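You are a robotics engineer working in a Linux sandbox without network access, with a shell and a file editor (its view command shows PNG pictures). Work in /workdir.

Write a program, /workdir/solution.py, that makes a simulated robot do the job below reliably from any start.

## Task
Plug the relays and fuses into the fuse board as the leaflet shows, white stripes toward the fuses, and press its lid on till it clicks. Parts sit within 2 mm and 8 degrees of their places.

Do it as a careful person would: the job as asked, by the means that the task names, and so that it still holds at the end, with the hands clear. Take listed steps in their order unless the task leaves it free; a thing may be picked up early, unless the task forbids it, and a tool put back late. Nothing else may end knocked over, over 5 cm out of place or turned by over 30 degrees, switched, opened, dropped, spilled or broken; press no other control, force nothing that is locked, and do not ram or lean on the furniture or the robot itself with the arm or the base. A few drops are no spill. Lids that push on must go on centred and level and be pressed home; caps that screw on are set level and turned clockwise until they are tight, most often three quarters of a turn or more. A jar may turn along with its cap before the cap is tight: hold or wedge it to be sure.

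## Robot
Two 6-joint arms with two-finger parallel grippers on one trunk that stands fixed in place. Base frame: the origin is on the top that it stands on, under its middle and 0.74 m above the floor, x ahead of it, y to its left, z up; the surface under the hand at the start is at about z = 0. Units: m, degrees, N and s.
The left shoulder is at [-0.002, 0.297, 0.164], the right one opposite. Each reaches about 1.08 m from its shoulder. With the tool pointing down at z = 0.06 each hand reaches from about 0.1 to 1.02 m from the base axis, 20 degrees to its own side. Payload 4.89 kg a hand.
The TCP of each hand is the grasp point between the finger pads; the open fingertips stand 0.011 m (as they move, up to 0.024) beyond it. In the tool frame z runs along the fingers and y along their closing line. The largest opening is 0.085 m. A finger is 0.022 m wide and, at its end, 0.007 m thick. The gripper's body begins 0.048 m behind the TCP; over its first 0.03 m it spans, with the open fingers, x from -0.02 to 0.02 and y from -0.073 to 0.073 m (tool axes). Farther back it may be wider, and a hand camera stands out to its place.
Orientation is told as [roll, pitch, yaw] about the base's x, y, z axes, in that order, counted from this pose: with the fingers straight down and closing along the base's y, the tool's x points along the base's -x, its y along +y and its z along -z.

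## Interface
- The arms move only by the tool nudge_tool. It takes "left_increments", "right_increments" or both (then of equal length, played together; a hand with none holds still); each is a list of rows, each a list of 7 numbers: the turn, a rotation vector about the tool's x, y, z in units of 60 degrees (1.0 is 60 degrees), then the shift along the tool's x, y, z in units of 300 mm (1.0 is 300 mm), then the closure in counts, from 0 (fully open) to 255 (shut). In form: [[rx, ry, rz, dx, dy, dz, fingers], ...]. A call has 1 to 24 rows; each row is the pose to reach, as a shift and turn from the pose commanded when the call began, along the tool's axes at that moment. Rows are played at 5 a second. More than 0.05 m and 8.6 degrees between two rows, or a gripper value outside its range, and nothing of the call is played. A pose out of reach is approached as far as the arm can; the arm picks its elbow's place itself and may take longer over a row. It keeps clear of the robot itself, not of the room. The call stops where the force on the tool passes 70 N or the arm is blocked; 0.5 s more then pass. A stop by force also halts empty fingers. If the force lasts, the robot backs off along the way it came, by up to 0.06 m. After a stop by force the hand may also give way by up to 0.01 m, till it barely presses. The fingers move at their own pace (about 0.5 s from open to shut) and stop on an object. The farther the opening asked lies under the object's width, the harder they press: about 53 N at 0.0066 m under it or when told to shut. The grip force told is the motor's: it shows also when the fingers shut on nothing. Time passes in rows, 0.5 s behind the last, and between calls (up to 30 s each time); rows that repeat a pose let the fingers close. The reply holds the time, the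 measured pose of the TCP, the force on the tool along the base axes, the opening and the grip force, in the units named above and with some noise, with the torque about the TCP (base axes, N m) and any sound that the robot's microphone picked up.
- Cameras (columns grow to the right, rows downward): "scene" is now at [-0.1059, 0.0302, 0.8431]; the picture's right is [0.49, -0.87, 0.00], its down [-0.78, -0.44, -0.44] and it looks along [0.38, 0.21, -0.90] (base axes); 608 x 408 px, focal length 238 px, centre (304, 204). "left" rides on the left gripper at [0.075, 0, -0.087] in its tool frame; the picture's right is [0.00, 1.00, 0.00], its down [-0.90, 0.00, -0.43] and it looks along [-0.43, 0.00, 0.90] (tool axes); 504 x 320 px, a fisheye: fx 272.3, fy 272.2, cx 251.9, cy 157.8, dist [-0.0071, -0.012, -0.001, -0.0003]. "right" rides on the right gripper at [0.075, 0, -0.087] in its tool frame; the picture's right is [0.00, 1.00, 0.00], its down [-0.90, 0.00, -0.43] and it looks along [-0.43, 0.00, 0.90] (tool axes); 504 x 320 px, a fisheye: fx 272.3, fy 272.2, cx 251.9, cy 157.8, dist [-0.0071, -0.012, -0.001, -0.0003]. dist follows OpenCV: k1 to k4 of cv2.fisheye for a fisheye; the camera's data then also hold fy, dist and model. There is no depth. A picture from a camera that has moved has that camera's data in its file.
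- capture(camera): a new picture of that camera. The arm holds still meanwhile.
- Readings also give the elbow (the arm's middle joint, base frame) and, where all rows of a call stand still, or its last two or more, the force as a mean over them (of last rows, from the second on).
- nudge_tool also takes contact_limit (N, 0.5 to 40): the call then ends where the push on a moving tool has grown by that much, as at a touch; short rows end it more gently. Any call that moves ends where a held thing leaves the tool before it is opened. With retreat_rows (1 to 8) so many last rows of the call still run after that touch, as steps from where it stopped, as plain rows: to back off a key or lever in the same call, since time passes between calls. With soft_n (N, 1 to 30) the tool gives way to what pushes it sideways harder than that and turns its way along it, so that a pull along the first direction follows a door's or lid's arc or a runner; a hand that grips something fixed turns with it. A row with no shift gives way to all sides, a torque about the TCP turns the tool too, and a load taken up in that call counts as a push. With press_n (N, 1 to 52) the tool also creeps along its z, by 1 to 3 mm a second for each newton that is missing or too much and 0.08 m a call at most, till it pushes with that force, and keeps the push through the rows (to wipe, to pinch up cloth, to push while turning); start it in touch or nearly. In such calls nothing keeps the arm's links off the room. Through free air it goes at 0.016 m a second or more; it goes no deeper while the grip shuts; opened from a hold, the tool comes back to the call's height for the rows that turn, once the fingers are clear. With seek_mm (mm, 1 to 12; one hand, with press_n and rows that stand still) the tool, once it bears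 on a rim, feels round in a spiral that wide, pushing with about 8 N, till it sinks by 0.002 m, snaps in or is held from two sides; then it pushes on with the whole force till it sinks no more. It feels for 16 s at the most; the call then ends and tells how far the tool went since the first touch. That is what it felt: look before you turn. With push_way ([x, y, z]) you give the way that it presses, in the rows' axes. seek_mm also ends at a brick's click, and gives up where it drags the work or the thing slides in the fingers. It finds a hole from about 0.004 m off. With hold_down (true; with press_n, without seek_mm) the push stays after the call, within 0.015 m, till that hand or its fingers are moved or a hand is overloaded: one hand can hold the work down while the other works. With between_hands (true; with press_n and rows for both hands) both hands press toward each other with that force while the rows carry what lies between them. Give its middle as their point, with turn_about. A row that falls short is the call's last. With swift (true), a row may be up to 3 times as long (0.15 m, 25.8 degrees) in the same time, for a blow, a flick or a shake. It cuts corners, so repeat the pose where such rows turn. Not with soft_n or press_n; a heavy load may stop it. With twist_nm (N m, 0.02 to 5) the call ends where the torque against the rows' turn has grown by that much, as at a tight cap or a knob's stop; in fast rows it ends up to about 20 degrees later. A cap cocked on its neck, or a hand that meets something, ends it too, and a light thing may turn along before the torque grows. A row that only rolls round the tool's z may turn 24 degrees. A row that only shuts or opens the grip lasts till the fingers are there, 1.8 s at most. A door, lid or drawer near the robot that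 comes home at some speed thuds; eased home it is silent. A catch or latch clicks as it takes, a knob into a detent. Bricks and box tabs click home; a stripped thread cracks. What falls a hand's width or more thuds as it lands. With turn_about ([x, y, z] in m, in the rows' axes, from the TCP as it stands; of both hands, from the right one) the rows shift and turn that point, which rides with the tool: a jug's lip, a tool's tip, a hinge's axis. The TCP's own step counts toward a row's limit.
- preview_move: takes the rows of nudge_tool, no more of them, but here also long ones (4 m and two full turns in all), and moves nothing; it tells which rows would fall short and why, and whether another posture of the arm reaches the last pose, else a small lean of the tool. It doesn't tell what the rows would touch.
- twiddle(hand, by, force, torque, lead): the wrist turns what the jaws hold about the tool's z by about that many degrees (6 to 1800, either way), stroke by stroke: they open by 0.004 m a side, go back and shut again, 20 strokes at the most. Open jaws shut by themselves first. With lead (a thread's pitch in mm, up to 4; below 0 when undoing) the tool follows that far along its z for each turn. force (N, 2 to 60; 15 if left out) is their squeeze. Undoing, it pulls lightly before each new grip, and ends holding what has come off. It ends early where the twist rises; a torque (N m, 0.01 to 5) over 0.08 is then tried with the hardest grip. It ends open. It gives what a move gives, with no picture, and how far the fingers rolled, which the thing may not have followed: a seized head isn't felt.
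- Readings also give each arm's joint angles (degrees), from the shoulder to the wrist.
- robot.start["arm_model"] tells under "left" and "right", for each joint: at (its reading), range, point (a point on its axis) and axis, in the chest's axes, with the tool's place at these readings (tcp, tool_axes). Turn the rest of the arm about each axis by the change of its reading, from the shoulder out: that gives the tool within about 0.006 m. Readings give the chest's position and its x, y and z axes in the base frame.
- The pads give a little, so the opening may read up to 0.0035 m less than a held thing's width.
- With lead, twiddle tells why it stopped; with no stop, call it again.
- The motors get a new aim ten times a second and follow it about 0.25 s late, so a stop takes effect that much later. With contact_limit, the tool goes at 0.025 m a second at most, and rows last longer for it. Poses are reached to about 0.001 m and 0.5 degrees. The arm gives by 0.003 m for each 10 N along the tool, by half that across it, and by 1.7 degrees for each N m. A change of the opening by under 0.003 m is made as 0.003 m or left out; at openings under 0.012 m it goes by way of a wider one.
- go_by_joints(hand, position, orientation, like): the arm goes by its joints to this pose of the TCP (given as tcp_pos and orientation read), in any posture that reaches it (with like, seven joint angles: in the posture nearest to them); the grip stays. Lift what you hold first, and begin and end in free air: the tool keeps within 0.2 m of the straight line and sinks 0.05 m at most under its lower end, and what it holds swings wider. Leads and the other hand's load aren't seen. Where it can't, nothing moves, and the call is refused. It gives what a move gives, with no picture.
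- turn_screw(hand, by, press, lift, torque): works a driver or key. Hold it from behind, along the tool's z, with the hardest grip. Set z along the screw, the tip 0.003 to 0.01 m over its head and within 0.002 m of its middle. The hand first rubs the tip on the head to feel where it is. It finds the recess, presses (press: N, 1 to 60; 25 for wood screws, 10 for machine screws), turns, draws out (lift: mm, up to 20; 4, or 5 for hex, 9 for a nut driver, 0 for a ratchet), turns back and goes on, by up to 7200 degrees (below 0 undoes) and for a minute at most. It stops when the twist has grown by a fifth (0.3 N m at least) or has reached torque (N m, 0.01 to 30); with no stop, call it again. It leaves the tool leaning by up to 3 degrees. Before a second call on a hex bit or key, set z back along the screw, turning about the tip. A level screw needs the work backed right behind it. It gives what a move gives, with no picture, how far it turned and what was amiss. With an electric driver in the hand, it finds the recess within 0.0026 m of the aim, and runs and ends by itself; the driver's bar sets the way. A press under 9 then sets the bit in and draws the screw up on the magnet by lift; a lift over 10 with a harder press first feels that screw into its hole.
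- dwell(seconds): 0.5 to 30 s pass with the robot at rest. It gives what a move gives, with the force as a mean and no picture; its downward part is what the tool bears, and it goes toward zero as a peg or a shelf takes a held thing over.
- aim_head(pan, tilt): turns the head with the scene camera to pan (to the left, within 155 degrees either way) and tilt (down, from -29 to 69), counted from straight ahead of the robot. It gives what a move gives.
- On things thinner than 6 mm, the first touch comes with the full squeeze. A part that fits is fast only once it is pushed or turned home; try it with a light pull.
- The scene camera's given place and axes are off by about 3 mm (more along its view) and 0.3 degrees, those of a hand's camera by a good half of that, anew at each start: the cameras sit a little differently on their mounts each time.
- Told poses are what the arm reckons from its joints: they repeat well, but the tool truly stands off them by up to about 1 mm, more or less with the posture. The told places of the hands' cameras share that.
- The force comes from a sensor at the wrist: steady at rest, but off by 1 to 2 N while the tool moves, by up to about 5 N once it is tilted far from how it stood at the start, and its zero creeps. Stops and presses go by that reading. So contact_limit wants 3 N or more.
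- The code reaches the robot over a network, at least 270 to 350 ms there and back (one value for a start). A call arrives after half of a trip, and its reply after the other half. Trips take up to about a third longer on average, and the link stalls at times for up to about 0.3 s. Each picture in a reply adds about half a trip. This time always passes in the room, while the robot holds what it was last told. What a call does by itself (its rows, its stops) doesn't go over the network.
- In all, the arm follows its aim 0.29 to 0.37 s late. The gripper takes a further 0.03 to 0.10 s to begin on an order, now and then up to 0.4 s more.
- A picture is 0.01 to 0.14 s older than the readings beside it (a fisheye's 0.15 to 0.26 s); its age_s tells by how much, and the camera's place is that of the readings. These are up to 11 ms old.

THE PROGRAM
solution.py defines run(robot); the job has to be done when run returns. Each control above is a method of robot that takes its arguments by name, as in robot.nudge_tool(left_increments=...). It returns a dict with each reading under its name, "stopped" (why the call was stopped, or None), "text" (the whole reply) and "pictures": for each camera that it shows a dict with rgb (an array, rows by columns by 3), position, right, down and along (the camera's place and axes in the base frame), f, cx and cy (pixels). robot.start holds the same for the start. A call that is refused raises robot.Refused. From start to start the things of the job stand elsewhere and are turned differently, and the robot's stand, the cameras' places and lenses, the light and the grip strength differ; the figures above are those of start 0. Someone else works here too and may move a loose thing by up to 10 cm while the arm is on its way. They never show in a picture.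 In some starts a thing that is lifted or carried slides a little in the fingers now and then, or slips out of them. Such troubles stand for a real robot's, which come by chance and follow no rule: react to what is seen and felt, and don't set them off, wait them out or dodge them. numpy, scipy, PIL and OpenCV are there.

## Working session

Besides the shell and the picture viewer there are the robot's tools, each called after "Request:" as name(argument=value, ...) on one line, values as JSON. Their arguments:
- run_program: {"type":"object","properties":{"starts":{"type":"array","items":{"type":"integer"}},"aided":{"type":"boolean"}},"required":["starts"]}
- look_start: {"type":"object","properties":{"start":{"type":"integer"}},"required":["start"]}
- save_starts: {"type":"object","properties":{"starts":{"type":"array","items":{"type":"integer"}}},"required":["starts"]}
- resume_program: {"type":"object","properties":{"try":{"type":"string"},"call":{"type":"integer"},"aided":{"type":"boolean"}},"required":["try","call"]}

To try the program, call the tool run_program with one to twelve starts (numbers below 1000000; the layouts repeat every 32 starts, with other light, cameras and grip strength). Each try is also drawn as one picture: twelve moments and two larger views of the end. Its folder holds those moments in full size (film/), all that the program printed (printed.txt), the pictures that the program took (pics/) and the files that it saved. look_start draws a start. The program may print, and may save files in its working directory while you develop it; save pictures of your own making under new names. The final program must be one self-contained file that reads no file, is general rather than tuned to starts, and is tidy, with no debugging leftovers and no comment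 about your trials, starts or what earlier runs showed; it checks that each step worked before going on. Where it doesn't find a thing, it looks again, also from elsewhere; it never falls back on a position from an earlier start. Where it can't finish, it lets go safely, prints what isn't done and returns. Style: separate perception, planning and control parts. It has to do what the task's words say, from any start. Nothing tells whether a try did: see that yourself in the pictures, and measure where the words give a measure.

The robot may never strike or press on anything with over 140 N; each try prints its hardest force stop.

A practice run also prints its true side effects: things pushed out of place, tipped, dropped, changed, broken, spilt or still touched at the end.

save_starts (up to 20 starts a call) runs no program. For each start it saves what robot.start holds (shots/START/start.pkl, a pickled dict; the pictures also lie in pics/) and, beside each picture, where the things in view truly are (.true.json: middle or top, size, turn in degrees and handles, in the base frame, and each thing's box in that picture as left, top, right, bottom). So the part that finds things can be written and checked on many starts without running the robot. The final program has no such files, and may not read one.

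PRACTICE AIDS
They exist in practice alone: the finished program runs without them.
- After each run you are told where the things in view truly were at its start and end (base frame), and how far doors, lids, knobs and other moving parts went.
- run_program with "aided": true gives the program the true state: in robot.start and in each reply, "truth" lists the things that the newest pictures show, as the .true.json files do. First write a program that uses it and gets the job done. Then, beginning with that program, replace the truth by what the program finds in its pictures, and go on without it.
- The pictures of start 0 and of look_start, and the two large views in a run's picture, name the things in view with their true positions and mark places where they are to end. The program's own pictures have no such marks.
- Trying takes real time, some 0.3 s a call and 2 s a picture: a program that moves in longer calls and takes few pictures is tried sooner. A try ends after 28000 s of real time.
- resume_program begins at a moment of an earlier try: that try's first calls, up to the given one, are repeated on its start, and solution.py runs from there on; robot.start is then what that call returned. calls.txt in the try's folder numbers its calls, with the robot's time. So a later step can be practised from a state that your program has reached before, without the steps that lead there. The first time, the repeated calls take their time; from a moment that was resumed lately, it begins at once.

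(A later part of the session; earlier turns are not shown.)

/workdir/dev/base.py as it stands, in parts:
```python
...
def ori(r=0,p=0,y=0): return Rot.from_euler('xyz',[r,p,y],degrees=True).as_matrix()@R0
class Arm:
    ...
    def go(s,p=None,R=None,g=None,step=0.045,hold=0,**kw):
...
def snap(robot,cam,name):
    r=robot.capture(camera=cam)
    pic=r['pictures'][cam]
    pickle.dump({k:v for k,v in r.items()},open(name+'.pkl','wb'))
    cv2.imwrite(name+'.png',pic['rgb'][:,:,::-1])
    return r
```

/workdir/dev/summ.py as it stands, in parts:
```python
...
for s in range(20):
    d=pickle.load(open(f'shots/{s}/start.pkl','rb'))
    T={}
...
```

Request:
run_program(starts=[1], aided=true)

```text
start 1: the program ran to its end; ended at 32 s after 25 calls; force stops 0; side effects: none; picture: runs/004_start1/film.png
truly, at the start (base frame, m): large blue fuse middle [0.207, -0.232, 0.022], turned -83.0 degrees; large yellow fuse middle [0.262, -0.187, 0.022], turned -83.0 degrees; large red fuse middle [0.198, -0.157, 0.022], turned -83.0 degrees; large green fuse middle [0.271, -0.262, 0.022], turned -83.0 degrees; large orange fuse middle [0.202, -0.194, 0.022], turned -83.0 degrees; small yellow fuse middle [0.267, -0.225, 0.021], turned -83.0 degrees; small red fuse middle [0.212, -0.27, 0.021], turned -83.0 degrees; small blue fuse middle [0.257, -0.149, 0.021], turned -83.0 degrees; black relay middle [0.01, 0.169, 0.026], turned -87.0 degrees; grey relay middle [0.067, 0.232, 0.026], turned -87.0 degrees; green relay middle [0.007, 0.229, 0.026], turned -87.0 degrees; black relay middle [0.07, 0.172, 0.026], turned -87.0 degrees; clear lid middle [0.212, 0.261, 0.032], turned -68.0 degrees; fuse board leaflet middle [0.463, -0.025, 0.133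], turned -103.0 degrees; fuse block middle [0.235, -0.209, 0.009], turned -83.0 degrees
truly, at the end (base frame, m): large blue fuse middle [0.207, -0.232, 0.022], turned -83.0 degrees; large yellow fuse middle [0.262, -0.187, 0.022], turned -83.0 degrees; large red fuse middle [0.198, -0.157, 0.022], turned -83.0 degrees; large green fuse middle [0.271, -0.262, 0.022], turned -83.0 degrees; large orange fuse middle [0.202, -0.194, 0.022], turned -83.0 degrees; small red fuse middle [0.212, -0.27, 0.021], turned -83.0 degrees; small blue fuse middle [0.257, -0.149, 0.021], turned -83.0 degrees; black relay middle [0.01, 0.169, 0.026], turned -87.0 degrees; grey relay middle [0.067, 0.232, 0.026], turned -87.0 degrees; green relay middle [0.007, 0.229, 0.026], turned -87.0 degrees; black relay middle [0.07, 0.172, 0.026], turned -87.0 degrees; clear lid middle [0.212, 0.261, 0.032], turned -68.0 degrees; relay block middle [0.039, 0.2, 0.009], turned -87.0 degrees; fuse block middle [0.235, -0.209, 0.009], turned -83.0 degrees; fuse board leaflet middle [0.463, -0.025, 0.133], turned -103.0 degrees; new regulator middle [0.068, 0.615, 0.012], turned -90.0 degrees
1, -0.01]
right_gripper_width: 0.0853
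right_finger_force: 0.1
right_joint angles: [-12.1, -19.1, 0.0, 117.9, 98.8, 89.9, -12.1]
right_elbow: [-0.0739, -0.384, 0.5661]
left joints allow a turn about the tool's z of: [110.0, -230.0]
chest position: [-0.0002, 0.0, 0.1639]
chest axes: [[1.0, 0.0, 0.0], [0.0, 1.0, 0.0], [0.0, 0.0, 1.0]]
head pan, tilt: [1.6, 71.7]
time: 25.4
left_tcp_pos: [0.0397, 0.2005, 0.0997]
left_orientation: [0.4, 0.1, -89.9]
left_wrist_force: [0.2, -0.1, 0.2]
left_torque: [0.02, 0.03, 0.02]
left_gripper_width: 0.0853
left_finger_force: 0.0
left_joint angles: [58.3, -43.9, 0.0, 153.1, 109.3, 90.4, -31.6]
left_elbow: [-0.1011, 0.667, 0.4699]
right_tcp_pos: [0.4288, -0.3613, 0.2636]
right_orientation: [0.1, 0.0, 0.0]
right_wrist_force: [-0.1, 0.3, -0.3]
right_torque: [-0.04, 0.0, -0.01]
right_gripper_width: 0.0853
right_finger_force: 0.0
right_joint angles: [-12.0, -19.1, 0.0, 117.9, 98.8, 89.9, -12.1]
right_elbow: [-0.0739, -0.384, 0.5661]
left joints allow a turn about the tool's z of: [140.0, -200.0]
chest position: [-0.0002, 0.0, 0.1639]
chest axes: [[1.0, 0.0, 0.0], [0.0, 1.0, 0.0], [0.0, 0.0, 1.0]]
head pan, tilt: [1.6, 71.7]
STOPPED right stopped in row 6 (right hand): the arm was blocked (forearm on something outside); the commanded pose is now the measured one
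STOPPED right stopped in row 3 (right hand): the arm was blocked (forearm on something outside); the commanded pose is now the measured one
time: 31.5
left_tcp_pos: [0.04, 0.2003, 0.0997]
left_orientation: [0.2, 0.0, -90.0]
left_wrist_force: [-0.2, 0.0, 0.6]
left_torque: [0.0, -0.02, 0.02]
left_gripper_width: 0.0853
left_finger_force: 0.1
left_joint angles: [58.0, -43.9, 0.0, 153.1, 109.2, 90.2, -31.9]
left_elbow: [-0.1018, 0.6658, 0.47]
right_tcp_pos: [0.2393, -0.2132, 0.338]
right_orientation: [-0.6, -0.1, -0.3]
right_wrist_force: [0.4, 0.6, 0.8]
right_torque: [-0.09, 0.06, 0.0]
right_gripper_width: 0.0853
right_finger_force: 0.0
right_joint angles: [20.3, -35.3, 0.0, 115.1, 79.7, 90.6, 20.6]
right_elbow: [-0.1729, -0.4989, 0.5111]
right joints allow a turn about the tool's z of: [150.0, -190.0]
the right forearm leant on something, up to 37 N
chest position: [-0.0002, 0.0, 0.1639]
chest axes: [[1.0, 0.0, 0.0001], [0.0, 1.0, -0.0002], [-0.0001, 0.0002, 1.0]]
head pan, tilt: [1.6, 71.7]
hardest press of base, trunk or arm so far: 34 N
stops so far: 2
stopped in row 3 (right hand): the arm was blocked (forearm on something outside); the commanded pose is now the measured one
```

View /workdir/runs/004_start1/film.png

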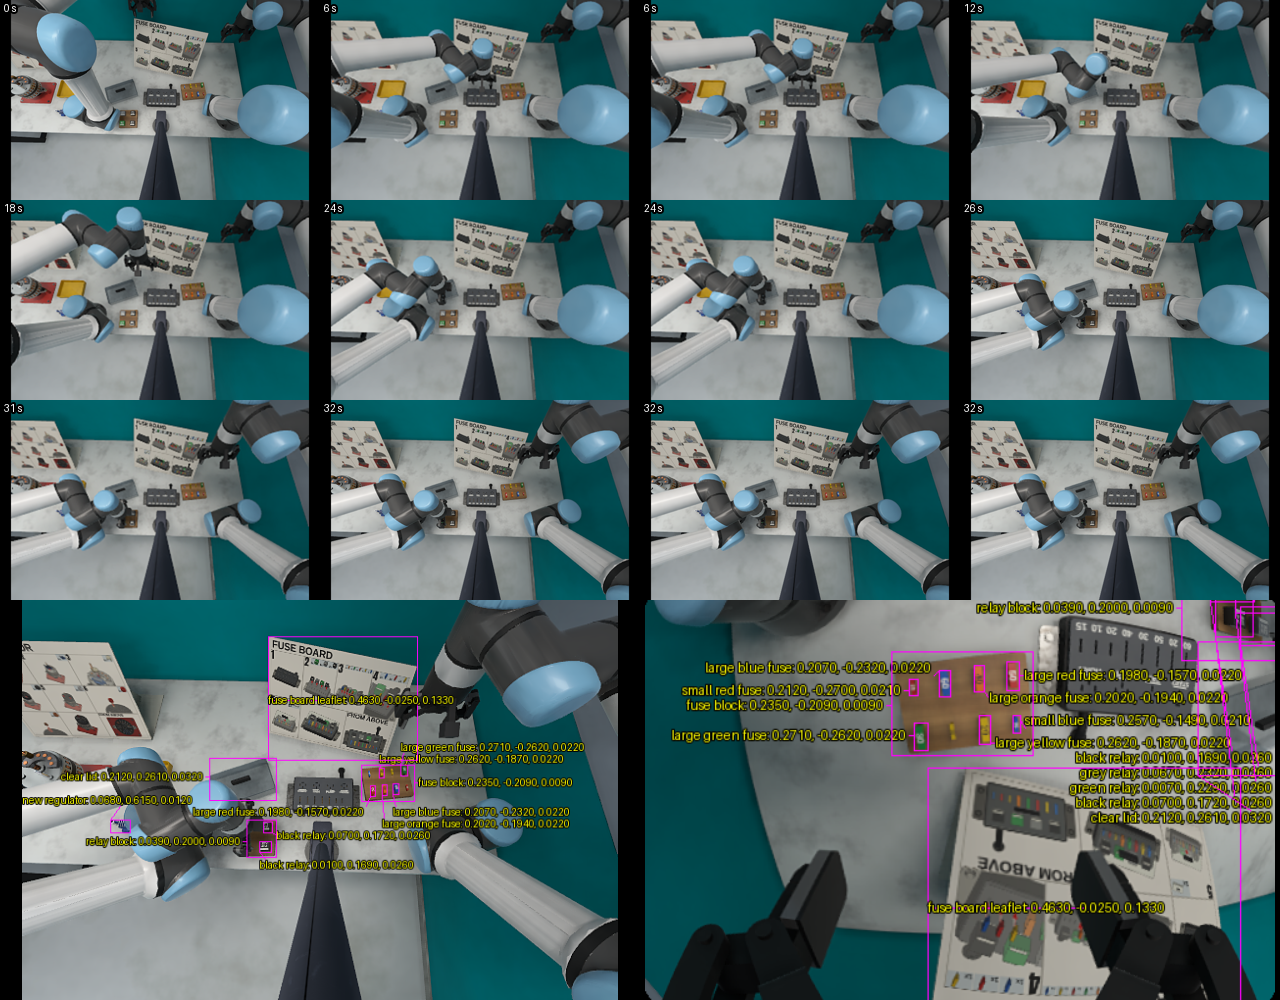

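```bash
cd /workdir/runs/004_start1; ls -R . | head -100; cat calls.txt; head -80 printed.txt
```

```text
.:
board_hi.pkl
board_hi.png
board_lo.pkl
board_lo.png
calls.txt
film
film.png
fuses.pkl
fuses.png
leaf0.pkl
leaf0.png
leaf1.pkl
leaf1.png
leaf2.pkl
leaf2.png
lid.pkl
lid.png
pics
printed.txt
relays.pkl
relays.png
scene1.pkl
scene1.png
scene2.pkl
scene2.png
solution.py

./film:
00_0s.png
01_6s.png
02_6s.png
03_12s.png
04_18s.png
05_24s.png
06_24s.png
07_26s.png
08_31s.png
09_32s.png
10_32s.png
11_32s.png

./pics:
000_left.json
000_left.png
000_right.json
000_right.png
000_scene.json
000_scene.png
005_left.json
005_left.png
007_left.json
007_left.png
011_left.json
011_left.png
013_left.json
013_left.png
015_left.json
015_left.png
019_left.json
019_left.png
023_left.json
023_left.png
024_scene.json
024_scene.png
029_right.json
029_right.png
030_scene.json
030_scene.png
1 1.5 s nudge_tool
2 4.0 s nudge_tool
3 5.9 s nudge_tool
4 6.2 s capture
5 7.7 s nudge_tool
6 8.0 s capture
7 9.7 s nudge_tool
8 11.6 s nudge_tool
9 11.9 s capture
10 13.6 s nudge_tool
11 13.9 s capture
12 15.6 s nudge_tool
13 15.8 s capture
14 18.1 s nudge_tool
15 20.1 s nudge_tool
16 20.4 s capture
17 23.9 s nudge_tool
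18 25.4 s nudge_tool
19 25.7 s capture
20 26.1 s capture
21 27.9 s nudge_tool
22 30.2 s nudge_tool
23 31.5 s nudge_tool
24 31.8 s capture
25 32.2 s capture
time: 1.5
left_tcp_pos: [0.5898, 0.1153, 0.3599]
left_orientation: [0.0, 0.0, 0.0]
left_wrist_force: [-0.3, 0.0, -0.1]
left_torque: [0.01, -0.04, -0.01]
left_gripper_width: 0.0853
left_finger_force: 0.0
left_joint angles: [17.2, 14.3, 0.0, 71.9, 86.2, 90.0, 17.3]
left_elbow: [0.1579, 0.3819, 0.576]
right_tcp_pos: [0.4288, -0.3613, 0.2636]
right_orientation: [0.1, 0.0, 0.0]
right_wrist_force: [0.0, 0.4, 0.1]
right_torque: [-0.05, 0.01, 0.0]
right_gripper_width: 0.0853
right_finger_force: 0.0
right_joint angles: [-12.0, -19.1, 0.0, 117.9, 98.8, 89.9, -12.1]
right_elbow: [-0.0739, -0.384, 0.5661]
left joints allow a turn about the tool's z of: [190.0, -150.0]
chest position: [-0.0002, 0.0, 0.1639]
chest axes: [[1.0, 0.0, 0.0], [0.0, 1.0, 0.0], [0.0, 0.0, 1.0]]
head pan, tilt: [1.6, 71.7]
dict_keys(['stopped', 'text', 'time', 'left_tcp_pos', 'left_orientation', 'left_wrist_force', 'left_torque', 'left_gripper_width', 'left_finger_force', 'left_joint angles', 'left_elbow', 'right_tcp_pos', 'right_orientation', 'right_wrist_force', 'right_torque', 'right_gripper_width', 'right_finger_force', 'right_joint angles', 'right_elbow', "left joints allow a turn about the tool's z of", 'chest position', 'chest axes', 'head pan, tilt', 'truth', 'pictures'])
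dict_keys([])
time: 5.9
left_tcp_pos: [0.2196, -0.0001, 0.1603]
left_orientation: [0.1, 0.0, 0.0]
left_wrist_force: [-0.5, -0.1, 0.3]
left_torque: [0.02, -0.06, 0.01]
left_gripper_width: 0.0853
left_finger_force: 0.0
left_joint angles: [51.9, -2.1, 0.0, 120.5, 118.3, 90.0, 51.9]
left_elbow: [0.0452, 0.4282, 0.5889]
right_tcp_pos: [0.4288, -0.3613, 0.2636]
right_orientation: [0.1, 0.0, 0.0]
right_wrist_force: [-0.1, 0.0, -0.2]
right_torque: [-0.01, 0.0, -0.01]
right_gripper_width: 0.0853
right_finger_force: 0.0
right_joint angles: [-12.1, -19.1, 0.0, 117.9, 98.8, 89.9, -12.1]
right_elbow: [-0.0739, -0.384, 0.5661]
left joints allow a turn about the tool's z of: [220.0, -120.0]
chest position: [-0.0002, 0.0, 0.1639]
chest axes: [[1.0, 0.0, 0.0], [0.0, 1.0, 0.0], [0.0, 0.0, 1.0]]
head pan, tilt: [1.6, 71.7]
taken
time: 7.7
left_tcp_pos: [0.1901, -0.0001, 0.0853]
left_orientation: [0.1, 0.0, 0.0]
left_wrist_force: [-0.2, -0.2, 1.0]
left_torque: [0.03, -0.04, 0.02]
left_gripper_width: 0.0853
left_finger_force: 0.1
left_joint angles: [55.1, 3.6, 0.0, 128.1, 131.7, 90.1, 55.1]
left_elbow: [0.069, 0.3941, 0.588]
right_tcp_pos: [0.4288, -0.3613, 0.2636]
right_orientation: [0.1, 0.0, 0.0]
right_wrist_force: [0.0, 0.3, 0.0]
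right_torque: [-0.04, 0.0, 0.0]
right_gripper_width: 0.0853
right_finger_force: 0.1
right_joint angles: [-12.1, -19.1, 0.0, 117.9, 98.8, 89.9, -12.1]
right_elbow: [-0.0739, -0.384, 0.5661]
left joints allow a turn about the tool's z of: [230.0, -120.0]
chest position: [-0.0002, 0.0, 0.1639]
chest axes: [[1.0, 0.0, 0.0], [0.0, 1.0, 0.0], [0.0, 0.0, 1.0]]
head pan, tilt: [1.6, 71.7]
[0.3198 0.0896 0.2002] [-0.2, -34.9, 0.1]
[ 0.3199 -0.0202  0.1998] [0.1, -35.0, 0.0]
[ 0.3195 -0.1302  0.1998] [0.1, -35.0, 0.0]
time: 20.1
left_tcp_pos: [0.21, 0.2591, 0.1501]
left_orientation: [-0.4, 0.0, 0.0]
left_wrist_force: [0.3, -0.4, 0.3]
left_torque: [0.08, 0.03, 0.03]
left_gripper_width: 0.0853
left_finger_force: 0.2
left_joint angles: [9.0, -47.8, 0.0, 146.3, 98.5, 89.6, 9.0]
left_elbow: [-0.2519, 0.4619, 0.449]
right_tcp_pos: [0.4288, -0.3613, 0.2636]
right_orientation: [0.1, 0.0, 0.0]
```

```bash
cd /workdir/runs/004_start1; python3 -c "
import cv2,numpy as np
f=lambda n,s=2:cv2.resize(cv2.imread(n+'.png')[::-1,::-1],None,fx=s,fy=s,interpolation=cv2.INTER_CUBIC)
cv2.imwrite('/workdir/tmp/a.png',np.vstack([np.hstack([f('leaf0'),f('leaf2')]),np.hstack([f('leaf1'),f('board_hi')])]))
cv2.imwrite('/workdir/tmp/b.png',np.vstack([np.hstack([f('board_lo'),f('lid')]),np.hstack([f('relays'),f('fuses')])]))
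"
```

```text
(no output)
```

View /workdir/tmp/a.png

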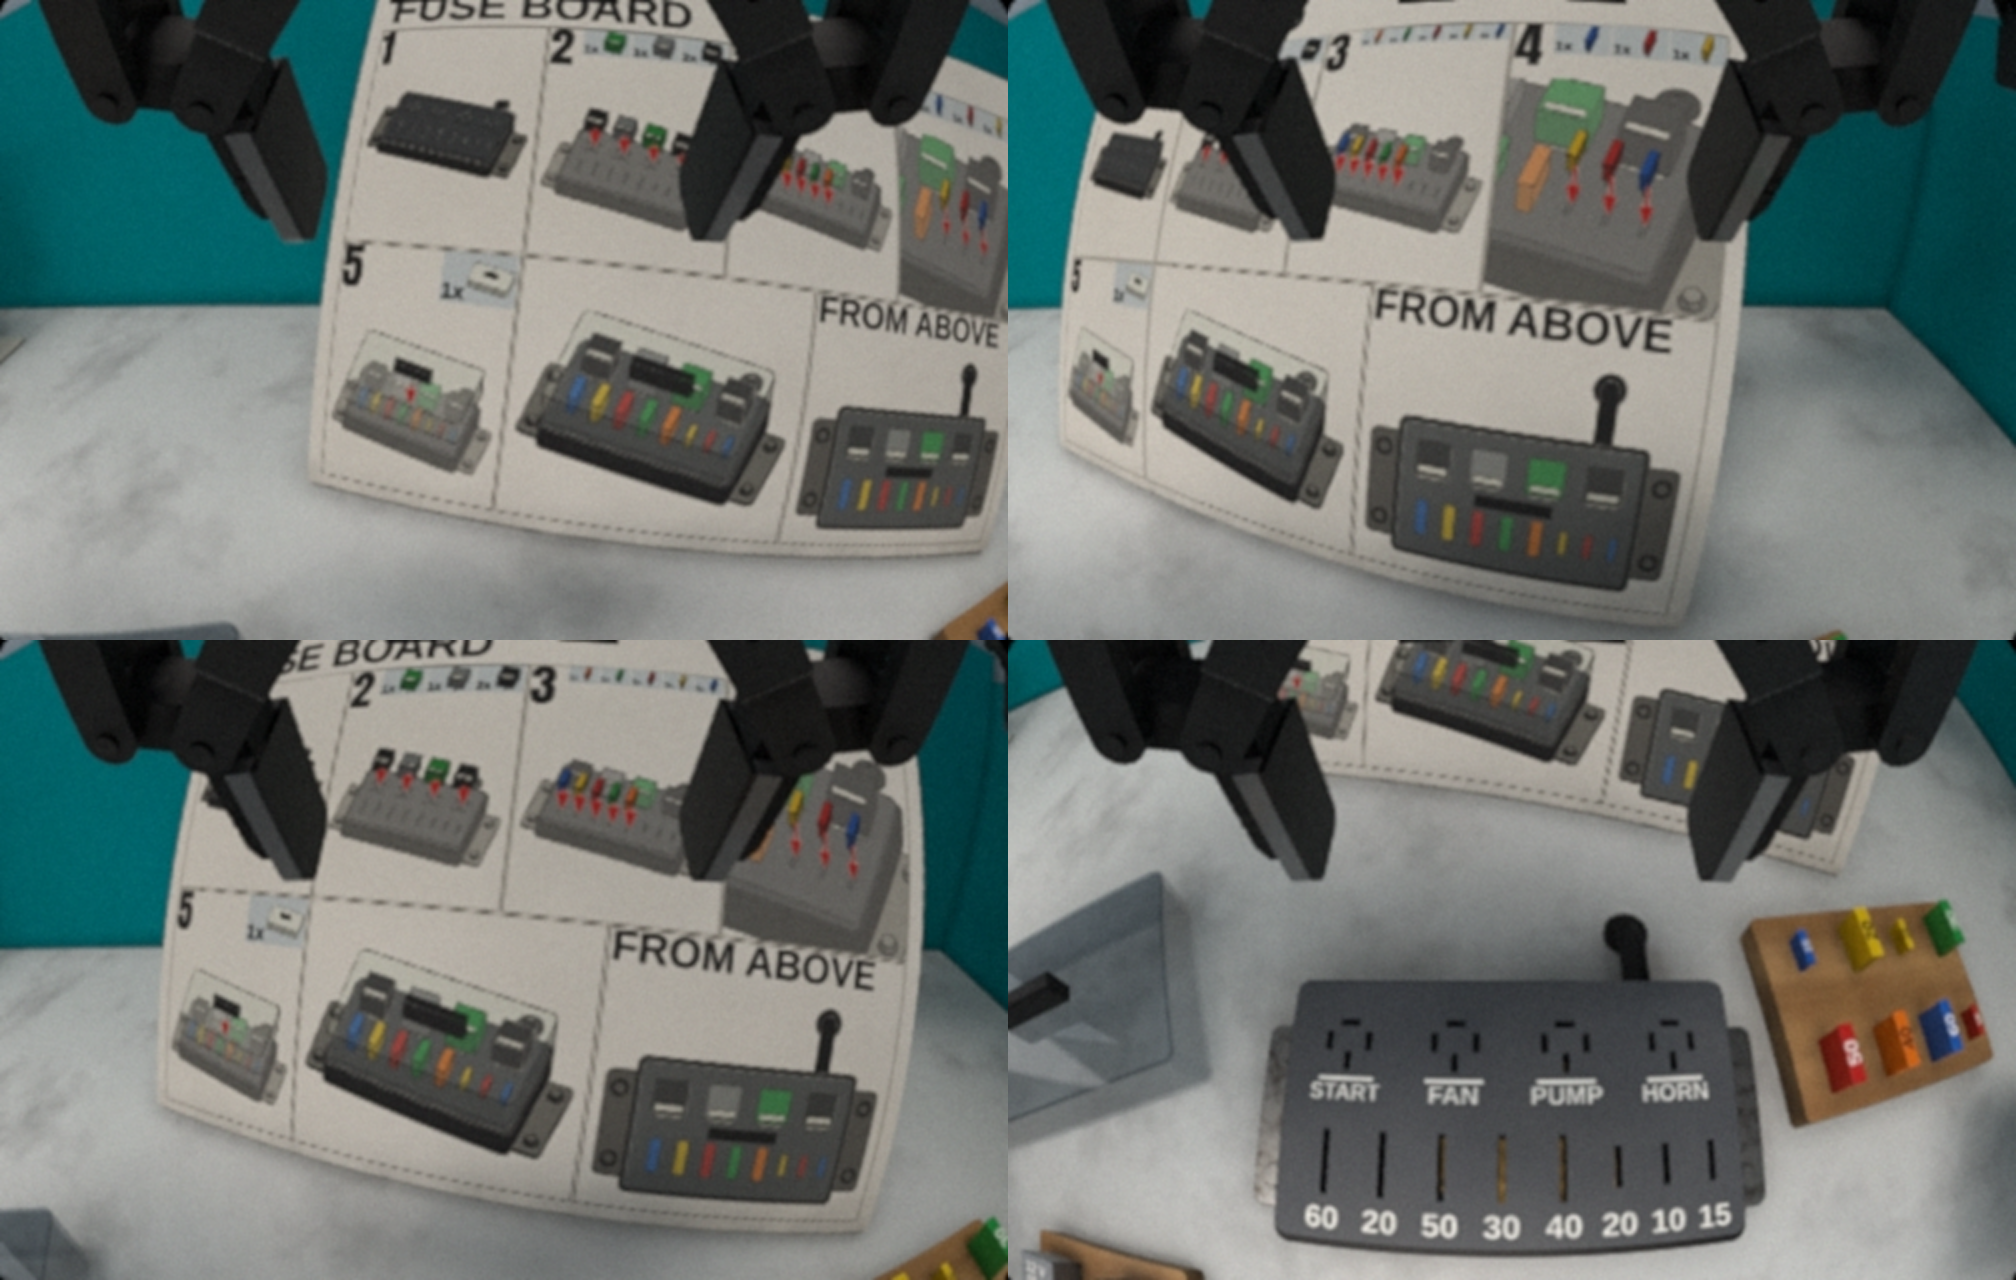

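View /workdir/tmp/b.png

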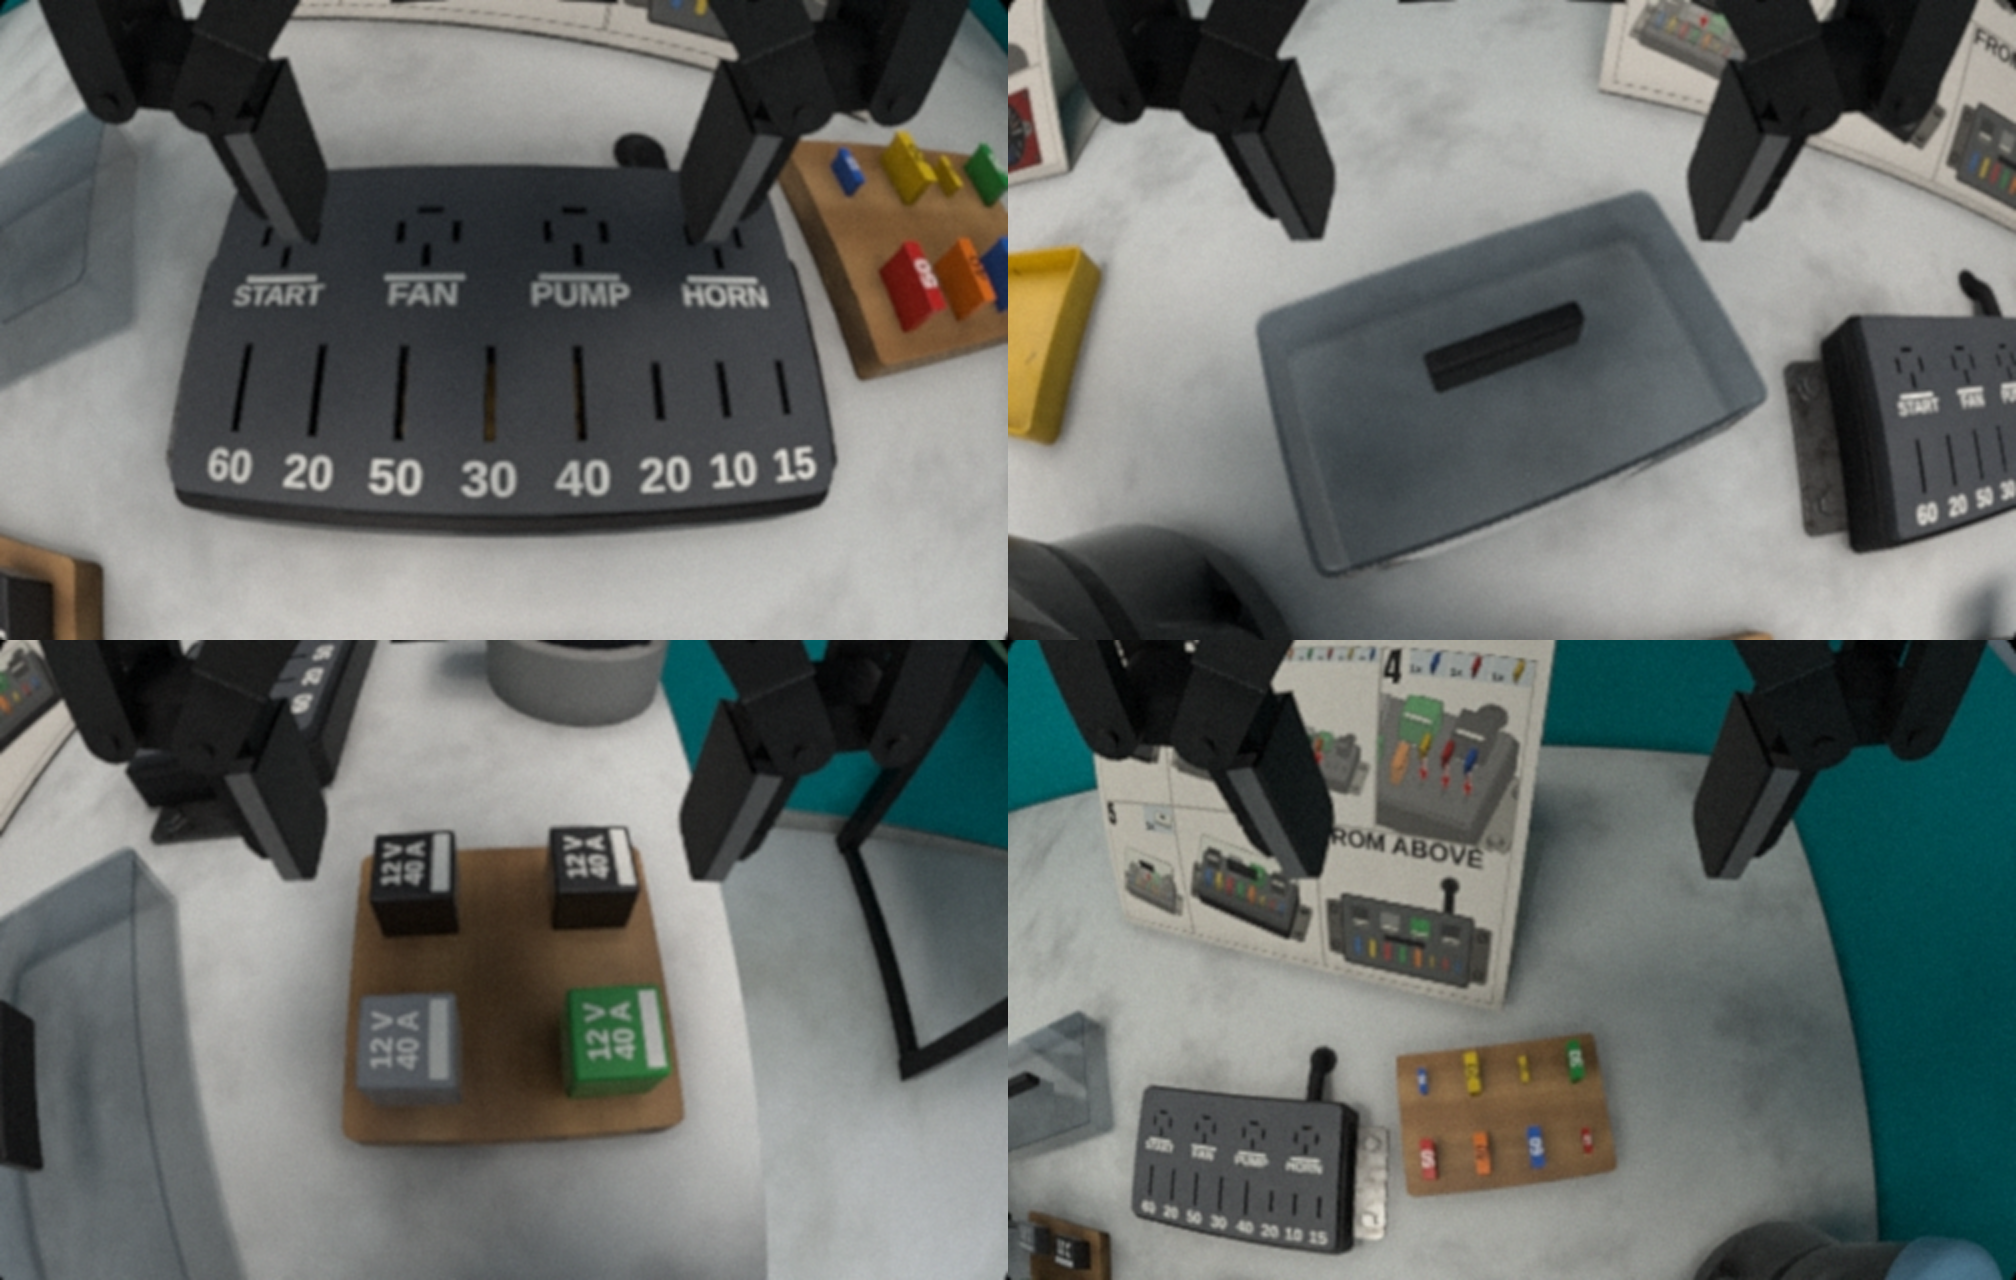

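```bash
cd /workdir; cat > dev/cam.py <<'E'
import numpy as np, cv2, pickle
def project(pic,P):
    P=np.asarray(P,float); d=P-np.asarray(pic['position'])
    x,y,z=d@np.asarray(pic['right']),d@np.asarray(pic['down']),d@np.asarray(pic['along'])
    if pic.get('model')=='fisheye':
        r=np.hypot(x,y); th=np.arctan2(r,z); k=pic['dist']; t2=th*th
        s=th*(1+t2*(k[0]+t2*(k[1]+t2*(k[2]+t2*k[3]))))/np.maximum(r,1e-9)
        return np.stack([pic['cx']+pic['f']*x*s,pic['cy']+pic['fy']*y*s],-1)
    return np.stack([pic['cx']+pic['f']*x/z,pic['cy']+pic['f']*y/z],-1)
def ray(pic,uv):
    uv=np.asarray(uv,float)
    a=(uv[...,0]-pic['cx'])/pic['f']; b=(uv[...,1]-pic['cy'])/pic.get('fy',pic['f'])
    if pic.get('model')=='fisheye':
        td=np.hypot(a,b); th=td.copy(); k=pic['dist']
        for _ in range(8):
            t2=th*th; th=td/(1+t2*(k[0]+t2*(k[1]+t2*(k[2]+t2*k[3]))))
        s=np.sin(th)/np.maximum(td,1e-9); c=np.cos(th); a=a*s;b=b*s
    else: c=np.ones_like(a)
    return a[...,None]*np.asarray(pic['right'])+b[...,None]*np.asarray(pic['down'])+c[...,None]*np.asarray(pic['along'])
def onz(pic,uv,z):
    d=ray(pic,uv); o=np.asarray(pic['position'])
    return o+d*((z-o[2])/d[...,2])[...,None]
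def ortho(pic,z,x0,x1,y0,y1,res):
    xs=np.arange(x1,x0,-res); ys=np.arange(y1,y0,-res)
    X,Y=np.meshgrid(xs,ys,indexing='ij')
    uv=project(pic,np.stack([X,Y,np.full_like(X,z)],-1)).astype(np.float32)
    return cv2.remap(pic['rgb'],uv[...,0],uv[...,1],cv2.INTER_CUBIC)
def load(p): return pickle.load(open(p,'rb'))
E
cat > dev/wall.py <<'E'
import sys; sys.path.insert(0,'dev')
from cam import *
ims=[]
for s in range(20):
    p=load(f'shots/{s}/start.pkl')['pictures']['scene']
    a=ortho(p,-0.74,-0.6,-0.3,-0.8,-0.4,0.002)[:,:,::-1].copy()
    b=ortho(p,0,0.25,0.65,-0.8,-0.4,0.002)[:,:,::-1].copy()
    a=np.vstack([b[:200,:200],a[:150,:200]])
    for y in (-0.5,-0.6,-0.7): cv2.line(a,(int((-0.4-y)/0.002),0),(int((-0.4-y)/0.002),400),(0,0,255),1)
    cv2.putText(a,str(s),(5,20),0,0.6,(0,0,255),2)
    ims.append(a)
cv2.imwrite('tmp/a.png',np.vstack([np.hstack(ims[:10]),np.hstack(ims[10:])]))
E
python3 dev/wall.py
```

```text
(no output)
```

View /workdir/tmp/a.png

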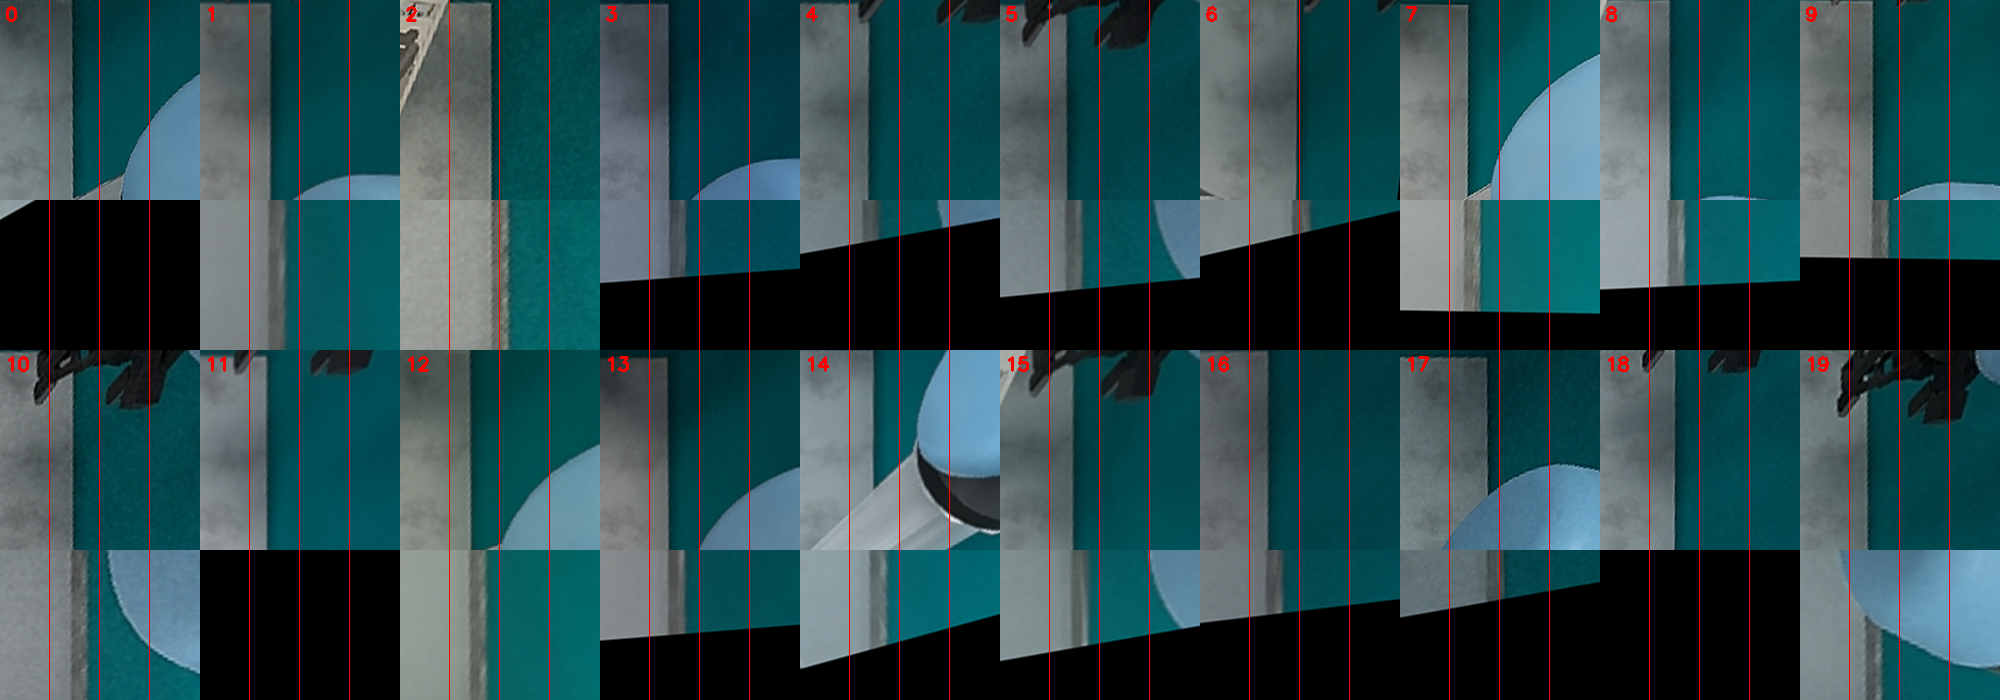

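```bash
cd /workdir; cat > dev/e2.py <<'E'
def short(r,side):
    t=r['text'].split('\n')
    i=[k for k,l in enumerate(t) if l.startswith('head pan')]
    print(side,r.get(side+'_tcp_pos'),r.get(side+'_orientation'),r.get(side+'_joint angles'),r.get(side+'_elbow'),'|',' / '.join(t[i[0]+1:] if i else t))
def run(robot):
    L=Arm(robot,'left'); Rr=Arm(robot,'right')
    print(robot.start['truth'][:2])
    r=robot.aim_head(pan=0,tilt=69); short(r,'left'); print(r['pictures'].keys())
    r=robot.aim_head(pan=-80,tilt=10); snap(robot,'scene','head_r')
    r=robot.aim_head(pan=80,tilt=20); snap(robot,'scene','head_l')
    r=robot.aim_head(pan=150,tilt=40); snap(robot,'scene','head_b')
    r=robot.aim_head(pan=0,tilt=69)
    r=L.go(L.p*[1,1,0]+[0,0,0.36])
    r=L.go([0.3,0.12,0.38],ori())
    r=L.go([0.25,0.2,0.4],ori(0,0,-135)); short(r,'left')
    r=L.go([0.2,0.2,0.4],ori(0,0,-135)@Rot.from_rotvec([0,np.radians(40),0]).as_matrix()); short(r,'left')
    snap(robot,'left','mast1')
    r=L.go([0.15,0.25,0.35],ori(0,0,-90)); short(r,'left')
    r=L.go([0.0,0.15,0.35],ori(0,0,-90)@Rot.from_rotvec([0,np.radians(50),0]).as_matrix()); short(r,'left')
    snap(robot,'left','mast2')
    r=L.go([0.15,0.25,0.35],ori(0,0,-90)); short(r,'left')
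    r=L.go([0.2,0.05,0.15],ori(0,0,0)); short(r,'left')
    for p,y in [((0.05,-0.15,0.03),0),((0.03,-0.18,0.03),0),((0.03,-0.18,0.03),180),((0.03,-0.295,0.03),0),((0.05,-0.1,0.03),0),((0.0,-0.2,0.03),0)]:
        rows=L.rows([(np.array([0.2,p[1],0.12]),ori(0,0,-y/2),0),(np.array([p[0],p[1],0.12]),ori(0,0,-y*0.99),0),(np.array(p),ori(0,0,-y*0.99),200)])
        try:
            r=robot.preview_move(left_increments=[[float(v) for v in q] for q in rows]); print(p,y,{k:v for k,v in r.items() if k not in('truth',)})
        except robot.Refused as e: print('refused',e)
E
cat dev/base.py dev/e2.py > solution.py
```

```text
(no output)
```

Request:
run_program(starts=[19], aided=true)

```text
start 19: the program ran to its end; ended at 39 s after 24 calls; force stops 0; side effects: none; picture: runs/005_start19/film.png
truly, at the start (base frame, m): large blue fuse middle [0.027, -0.258, 0.022], turned -90.0 degrees; large yellow fuse middle [0.087, -0.219, 0.022], turned -90.0 degrees; large red fuse middle [0.027, -0.182, 0.022], turned -90.0 degrees; large green fuse middle [0.087, -0.295, 0.022], turned -90.0 degrees; large orange fuse middle [0.027, -0.22, 0.022], turned -90.0 degrees; small yellow fuse middle [0.087, -0.257, 0.021], turned -90.0 degrees; small blue fuse middle [0.087, -0.181, 0.021], turned -90.0 degrees; black relay middle [0.049, 0.214, 0.026], turned -73.0 degrees; grey relay middle [0.089, 0.289, 0.026], turned -73.0 degrees; green relay middle [0.031, 0.271, 0.026], turned -73.0 degrees; black relay middle [0.106, 0.231, 0.026], turned -73.0 degrees; clear lid middle [0.222, 0.215, 0.032], turned -94.0 degrees; fuse board leaflet middle [0.427, 0.074, 0.133], turned -90.0 degrees; fuse block middle [0.057, -0.238, 0.009], turned -90.0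 degrees
truly, at the end (base frame, m): large blue fuse middle [0.027, -0.258, 0.022], turned -90.0 degrees; large yellow fuse middle [0.087, -0.219, 0.022], turned -90.0 degrees; large red fuse middle [0.027, -0.182, 0.022], turned -90.0 degrees; large orange fuse middle [0.027, -0.22, 0.022], turned -90.0 degrees; black relay middle [0.049, 0.214, 0.026], turned -73.0 degrees; grey relay middle [0.089, 0.289, 0.026], turned -73.0 degrees; green relay middle [0.031, 0.271, 0.026], turned -73.0 degrees; black relay middle [0.106, 0.231, 0.026], turned -73.0 degrees; clear lid middle [0.222, 0.215, 0.032], turned -94.0 degrees; fuse board leaflet middle [0.427, 0.074, 0.133], turned -90.0 degrees; relay block middle [0.069, 0.251, 0.009], turned -73.0 degrees; fuse block middle [0.057, -0.238, 0.009], turned -90.0 degrees
arm would meet the other arm; short by 0.12 m and 0.0 degrees; another posture of the arm reaches the last pose)', 'left hand would fall short': 'row 2, 3 (row 2: the arm would meet the other arm; short by 0.12 m and 0.0 degrees; another posture of the arm reaches the last pose)', 'pictures': {}}
(0.03, -0.18, 0.03) 0 {'stopped': None, 'text': 'left hand would fall short: row 2, 3 (row 2: the arm would meet the other arm; short by 0.169 m and 0.0 degrees; no clear posture reaches the last pose from here; it does with the tool turned by [-11.0, 11.0, 0.0] degrees about the base axes)', 'left hand would fall short': 'row 2, 3 (row 2: the arm would meet the other arm; short by 0.169 m and 0.0 degrees; no clear posture reaches the last pose from here; it does with the tool turned by [-11.0, 11.0, 0.0] degrees about the base axes)', 'pictures': {}}
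(0.03, -0.18, 0.03) 180 {'stopped': None, 'text': 'left hand would fall short: row 2, 3 (row 2: the arm would meet the other arm; short by 0.149 m and 77.0 degrees; no clear posture reaches the last pose from here; it does with the tool turned by [1.0, -30.0, 0.0] degrees about the base axes)', 'left hand would fall short': 'row 2, 3 (row 2: the arm would meet the other arm; short by 0.149 m and 77.0 degrees; no clear posture reaches the last pose from here; it does with the tool turned by [1.0, -30.0, 0.0] degrees about the base axes)', 'pictures': {}}
(0.03, -0.295, 0.03) 0 {'stopped': None, 'text': 'left hand would fall short: row 1, 2, 3 (row 1: the arm would meet the other arm; short by 0.113 m and 0.0 degrees; no clear posture reaches the last pose from here)', 'left hand would fall short': 'row 1, 2, 3 (row 1: the arm would meet the other arm; short by 0.113 m and 0.0 degrees; no clear posture reaches the last pose from here)', 'pictures': {}}
(0.05, -0.1, 0.03) 0 {'stopped': None, 'text': 'every row is in reach', 'every row is in reach': '', 'pictures': {}}
(0.0, -0.2, 0.03) 0 {'stopped': None, 'text': 'left hand would fall short: row 1, 2, 3 (row 1: the arm would meet the other arm; short by 0.017 m and 0.0 degrees; no clear posture reaches the last pose from here; it does with the tool turned by [-21.0, 21.0, 0.0] degrees about the base axes)', 'left hand would fall short': 'row 1, 2, 3 (row 1: the arm would meet the other arm; short by 0.017 m and 0.0 degrees; no clear posture reaches the last pose from here; it does with the tool turned by [-21.0, 21.0, 0.0] degrees about the base axes)', 'pictures': {}}
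```

```bash
cd /workdir/runs/005_start19; cut -c1-330 printed.txt | head -12; python3 -c "
import cv2,numpy as np
f=lambda n,fl=1:cv2.resize(cv2.imread(n+'.png')[::fl,::fl],(640,420),interpolation=cv2.INTER_CUBIC)
cv2.imwrite('/workdir/tmp/a.png',np.vstack([np.hstack([f('head_r'),f('head_l'),f('head_b')]),np.hstack([f('mast1',-1),f('mast2',-1),f('pics/000_scene')])]))
"
```

```text
[{'name': 'large blue fuse', 'centre': [0.027, -0.258, 0.022], 'size': [0.009, 0.029, 0.034], 'yaw': -90.0, 'tilt': 0, 'foot_top_z': [0.005, 0.04]}, {'name': 'large yellow fuse', 'centre': [0.087, -0.219, 0.022], 'size': [0.009, 0.029, 0.034], 'yaw': -90.0, 'tilt': 0, 'foot_top_z': [0.005, 0.04]}]
left [0.3877, -0.0299, 0.3503] [0.0, 0.1, 0.2] [40.0, 6.6, 0.0, 82.5, 89.0, 90.0, 40.2] [0.093, 0.383, 0.5861] | 
dict_keys([])
left [0.25, 0.1993, 0.3999] [0.0, -0.1, -135.2] [21.7, -30.7, 0.0, 104.0, 73.3, 89.9, -113.4] [-0.1438, 0.4941, 0.5287] | 
left [0.1998, 0.1997, 0.3999] [0.2, 39.9, -135.1] [61.0, -25.5, 0.0, 106.7, 68.6, 128.2, -69.8] [-0.0349, 0.5759, 0.5481] | 
left [0.1498, 0.25, 0.35] [0.0, 0.0, -90.1] [18.0, -49.5, 0.0, 116.7, 67.2, 90.0, -72.0] [-0.25, 0.513, 0.4398] | 
left [-0.0002, 0.1499, 0.3497] [0.5, 49.9, -89.9] [80.8, -2.3, 0.0, 93.4, 41.5, 97.4, -5.9] [0.05, 0.4359, 0.5889] | 
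left [0.1499, 0.2495, 0.35] [-0.1, -0.1, -89.9] [17.9, -49.5, 0.0, 116.7, 67.1, 89.8, -72.0] [-0.2501, 0.5128, 0.4399] | 
left [0.1997, 0.0504, 0.1501] [0.2, 0.2, -0.2] [49.4, -9.4, 0.0, 128.5, 118.7, 90.0, 49.3] [0.0089, 0.4681, 0.583] | 
(0.05, -0.15, 0.03) 0 {'stopped': None, 'text': 'left hand would fall short: row 2, 3 (row 2: the arm would meet the other arm; short by 0.12 m and 0.0 degrees; another posture of the arm reaches the last pose)', 'left hand would fall short': 'row 2, 3 (row 2: the arm would meet the other arm; short by 0.12 m and 0.0 degrees; an
(0.03, -0.18, 0.03) 0 {'stopped': None, 'text': 'left hand would fall short: row 2, 3 (row 2: the arm would meet the other arm; short by 0.169 m and 0.0 degrees; no clear posture reaches the last pose from here; it does with the tool turned by [-11.0, 11.0, 0.0] degrees about the base axes)', 'left hand would fall short': 'row 2
(0.03, -0.18, 0.03) 180 {'stopped': None, 'text': 'left hand would fall short: row 2, 3 (row 2: the arm would meet the other arm; short by 0.149 m and 77.0 degrees; no clear posture reaches the last pose from here; it does with the tool turned by [1.0, -30.0, 0.0] degrees about the base axes)', 'left hand would fall short': 'row
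```

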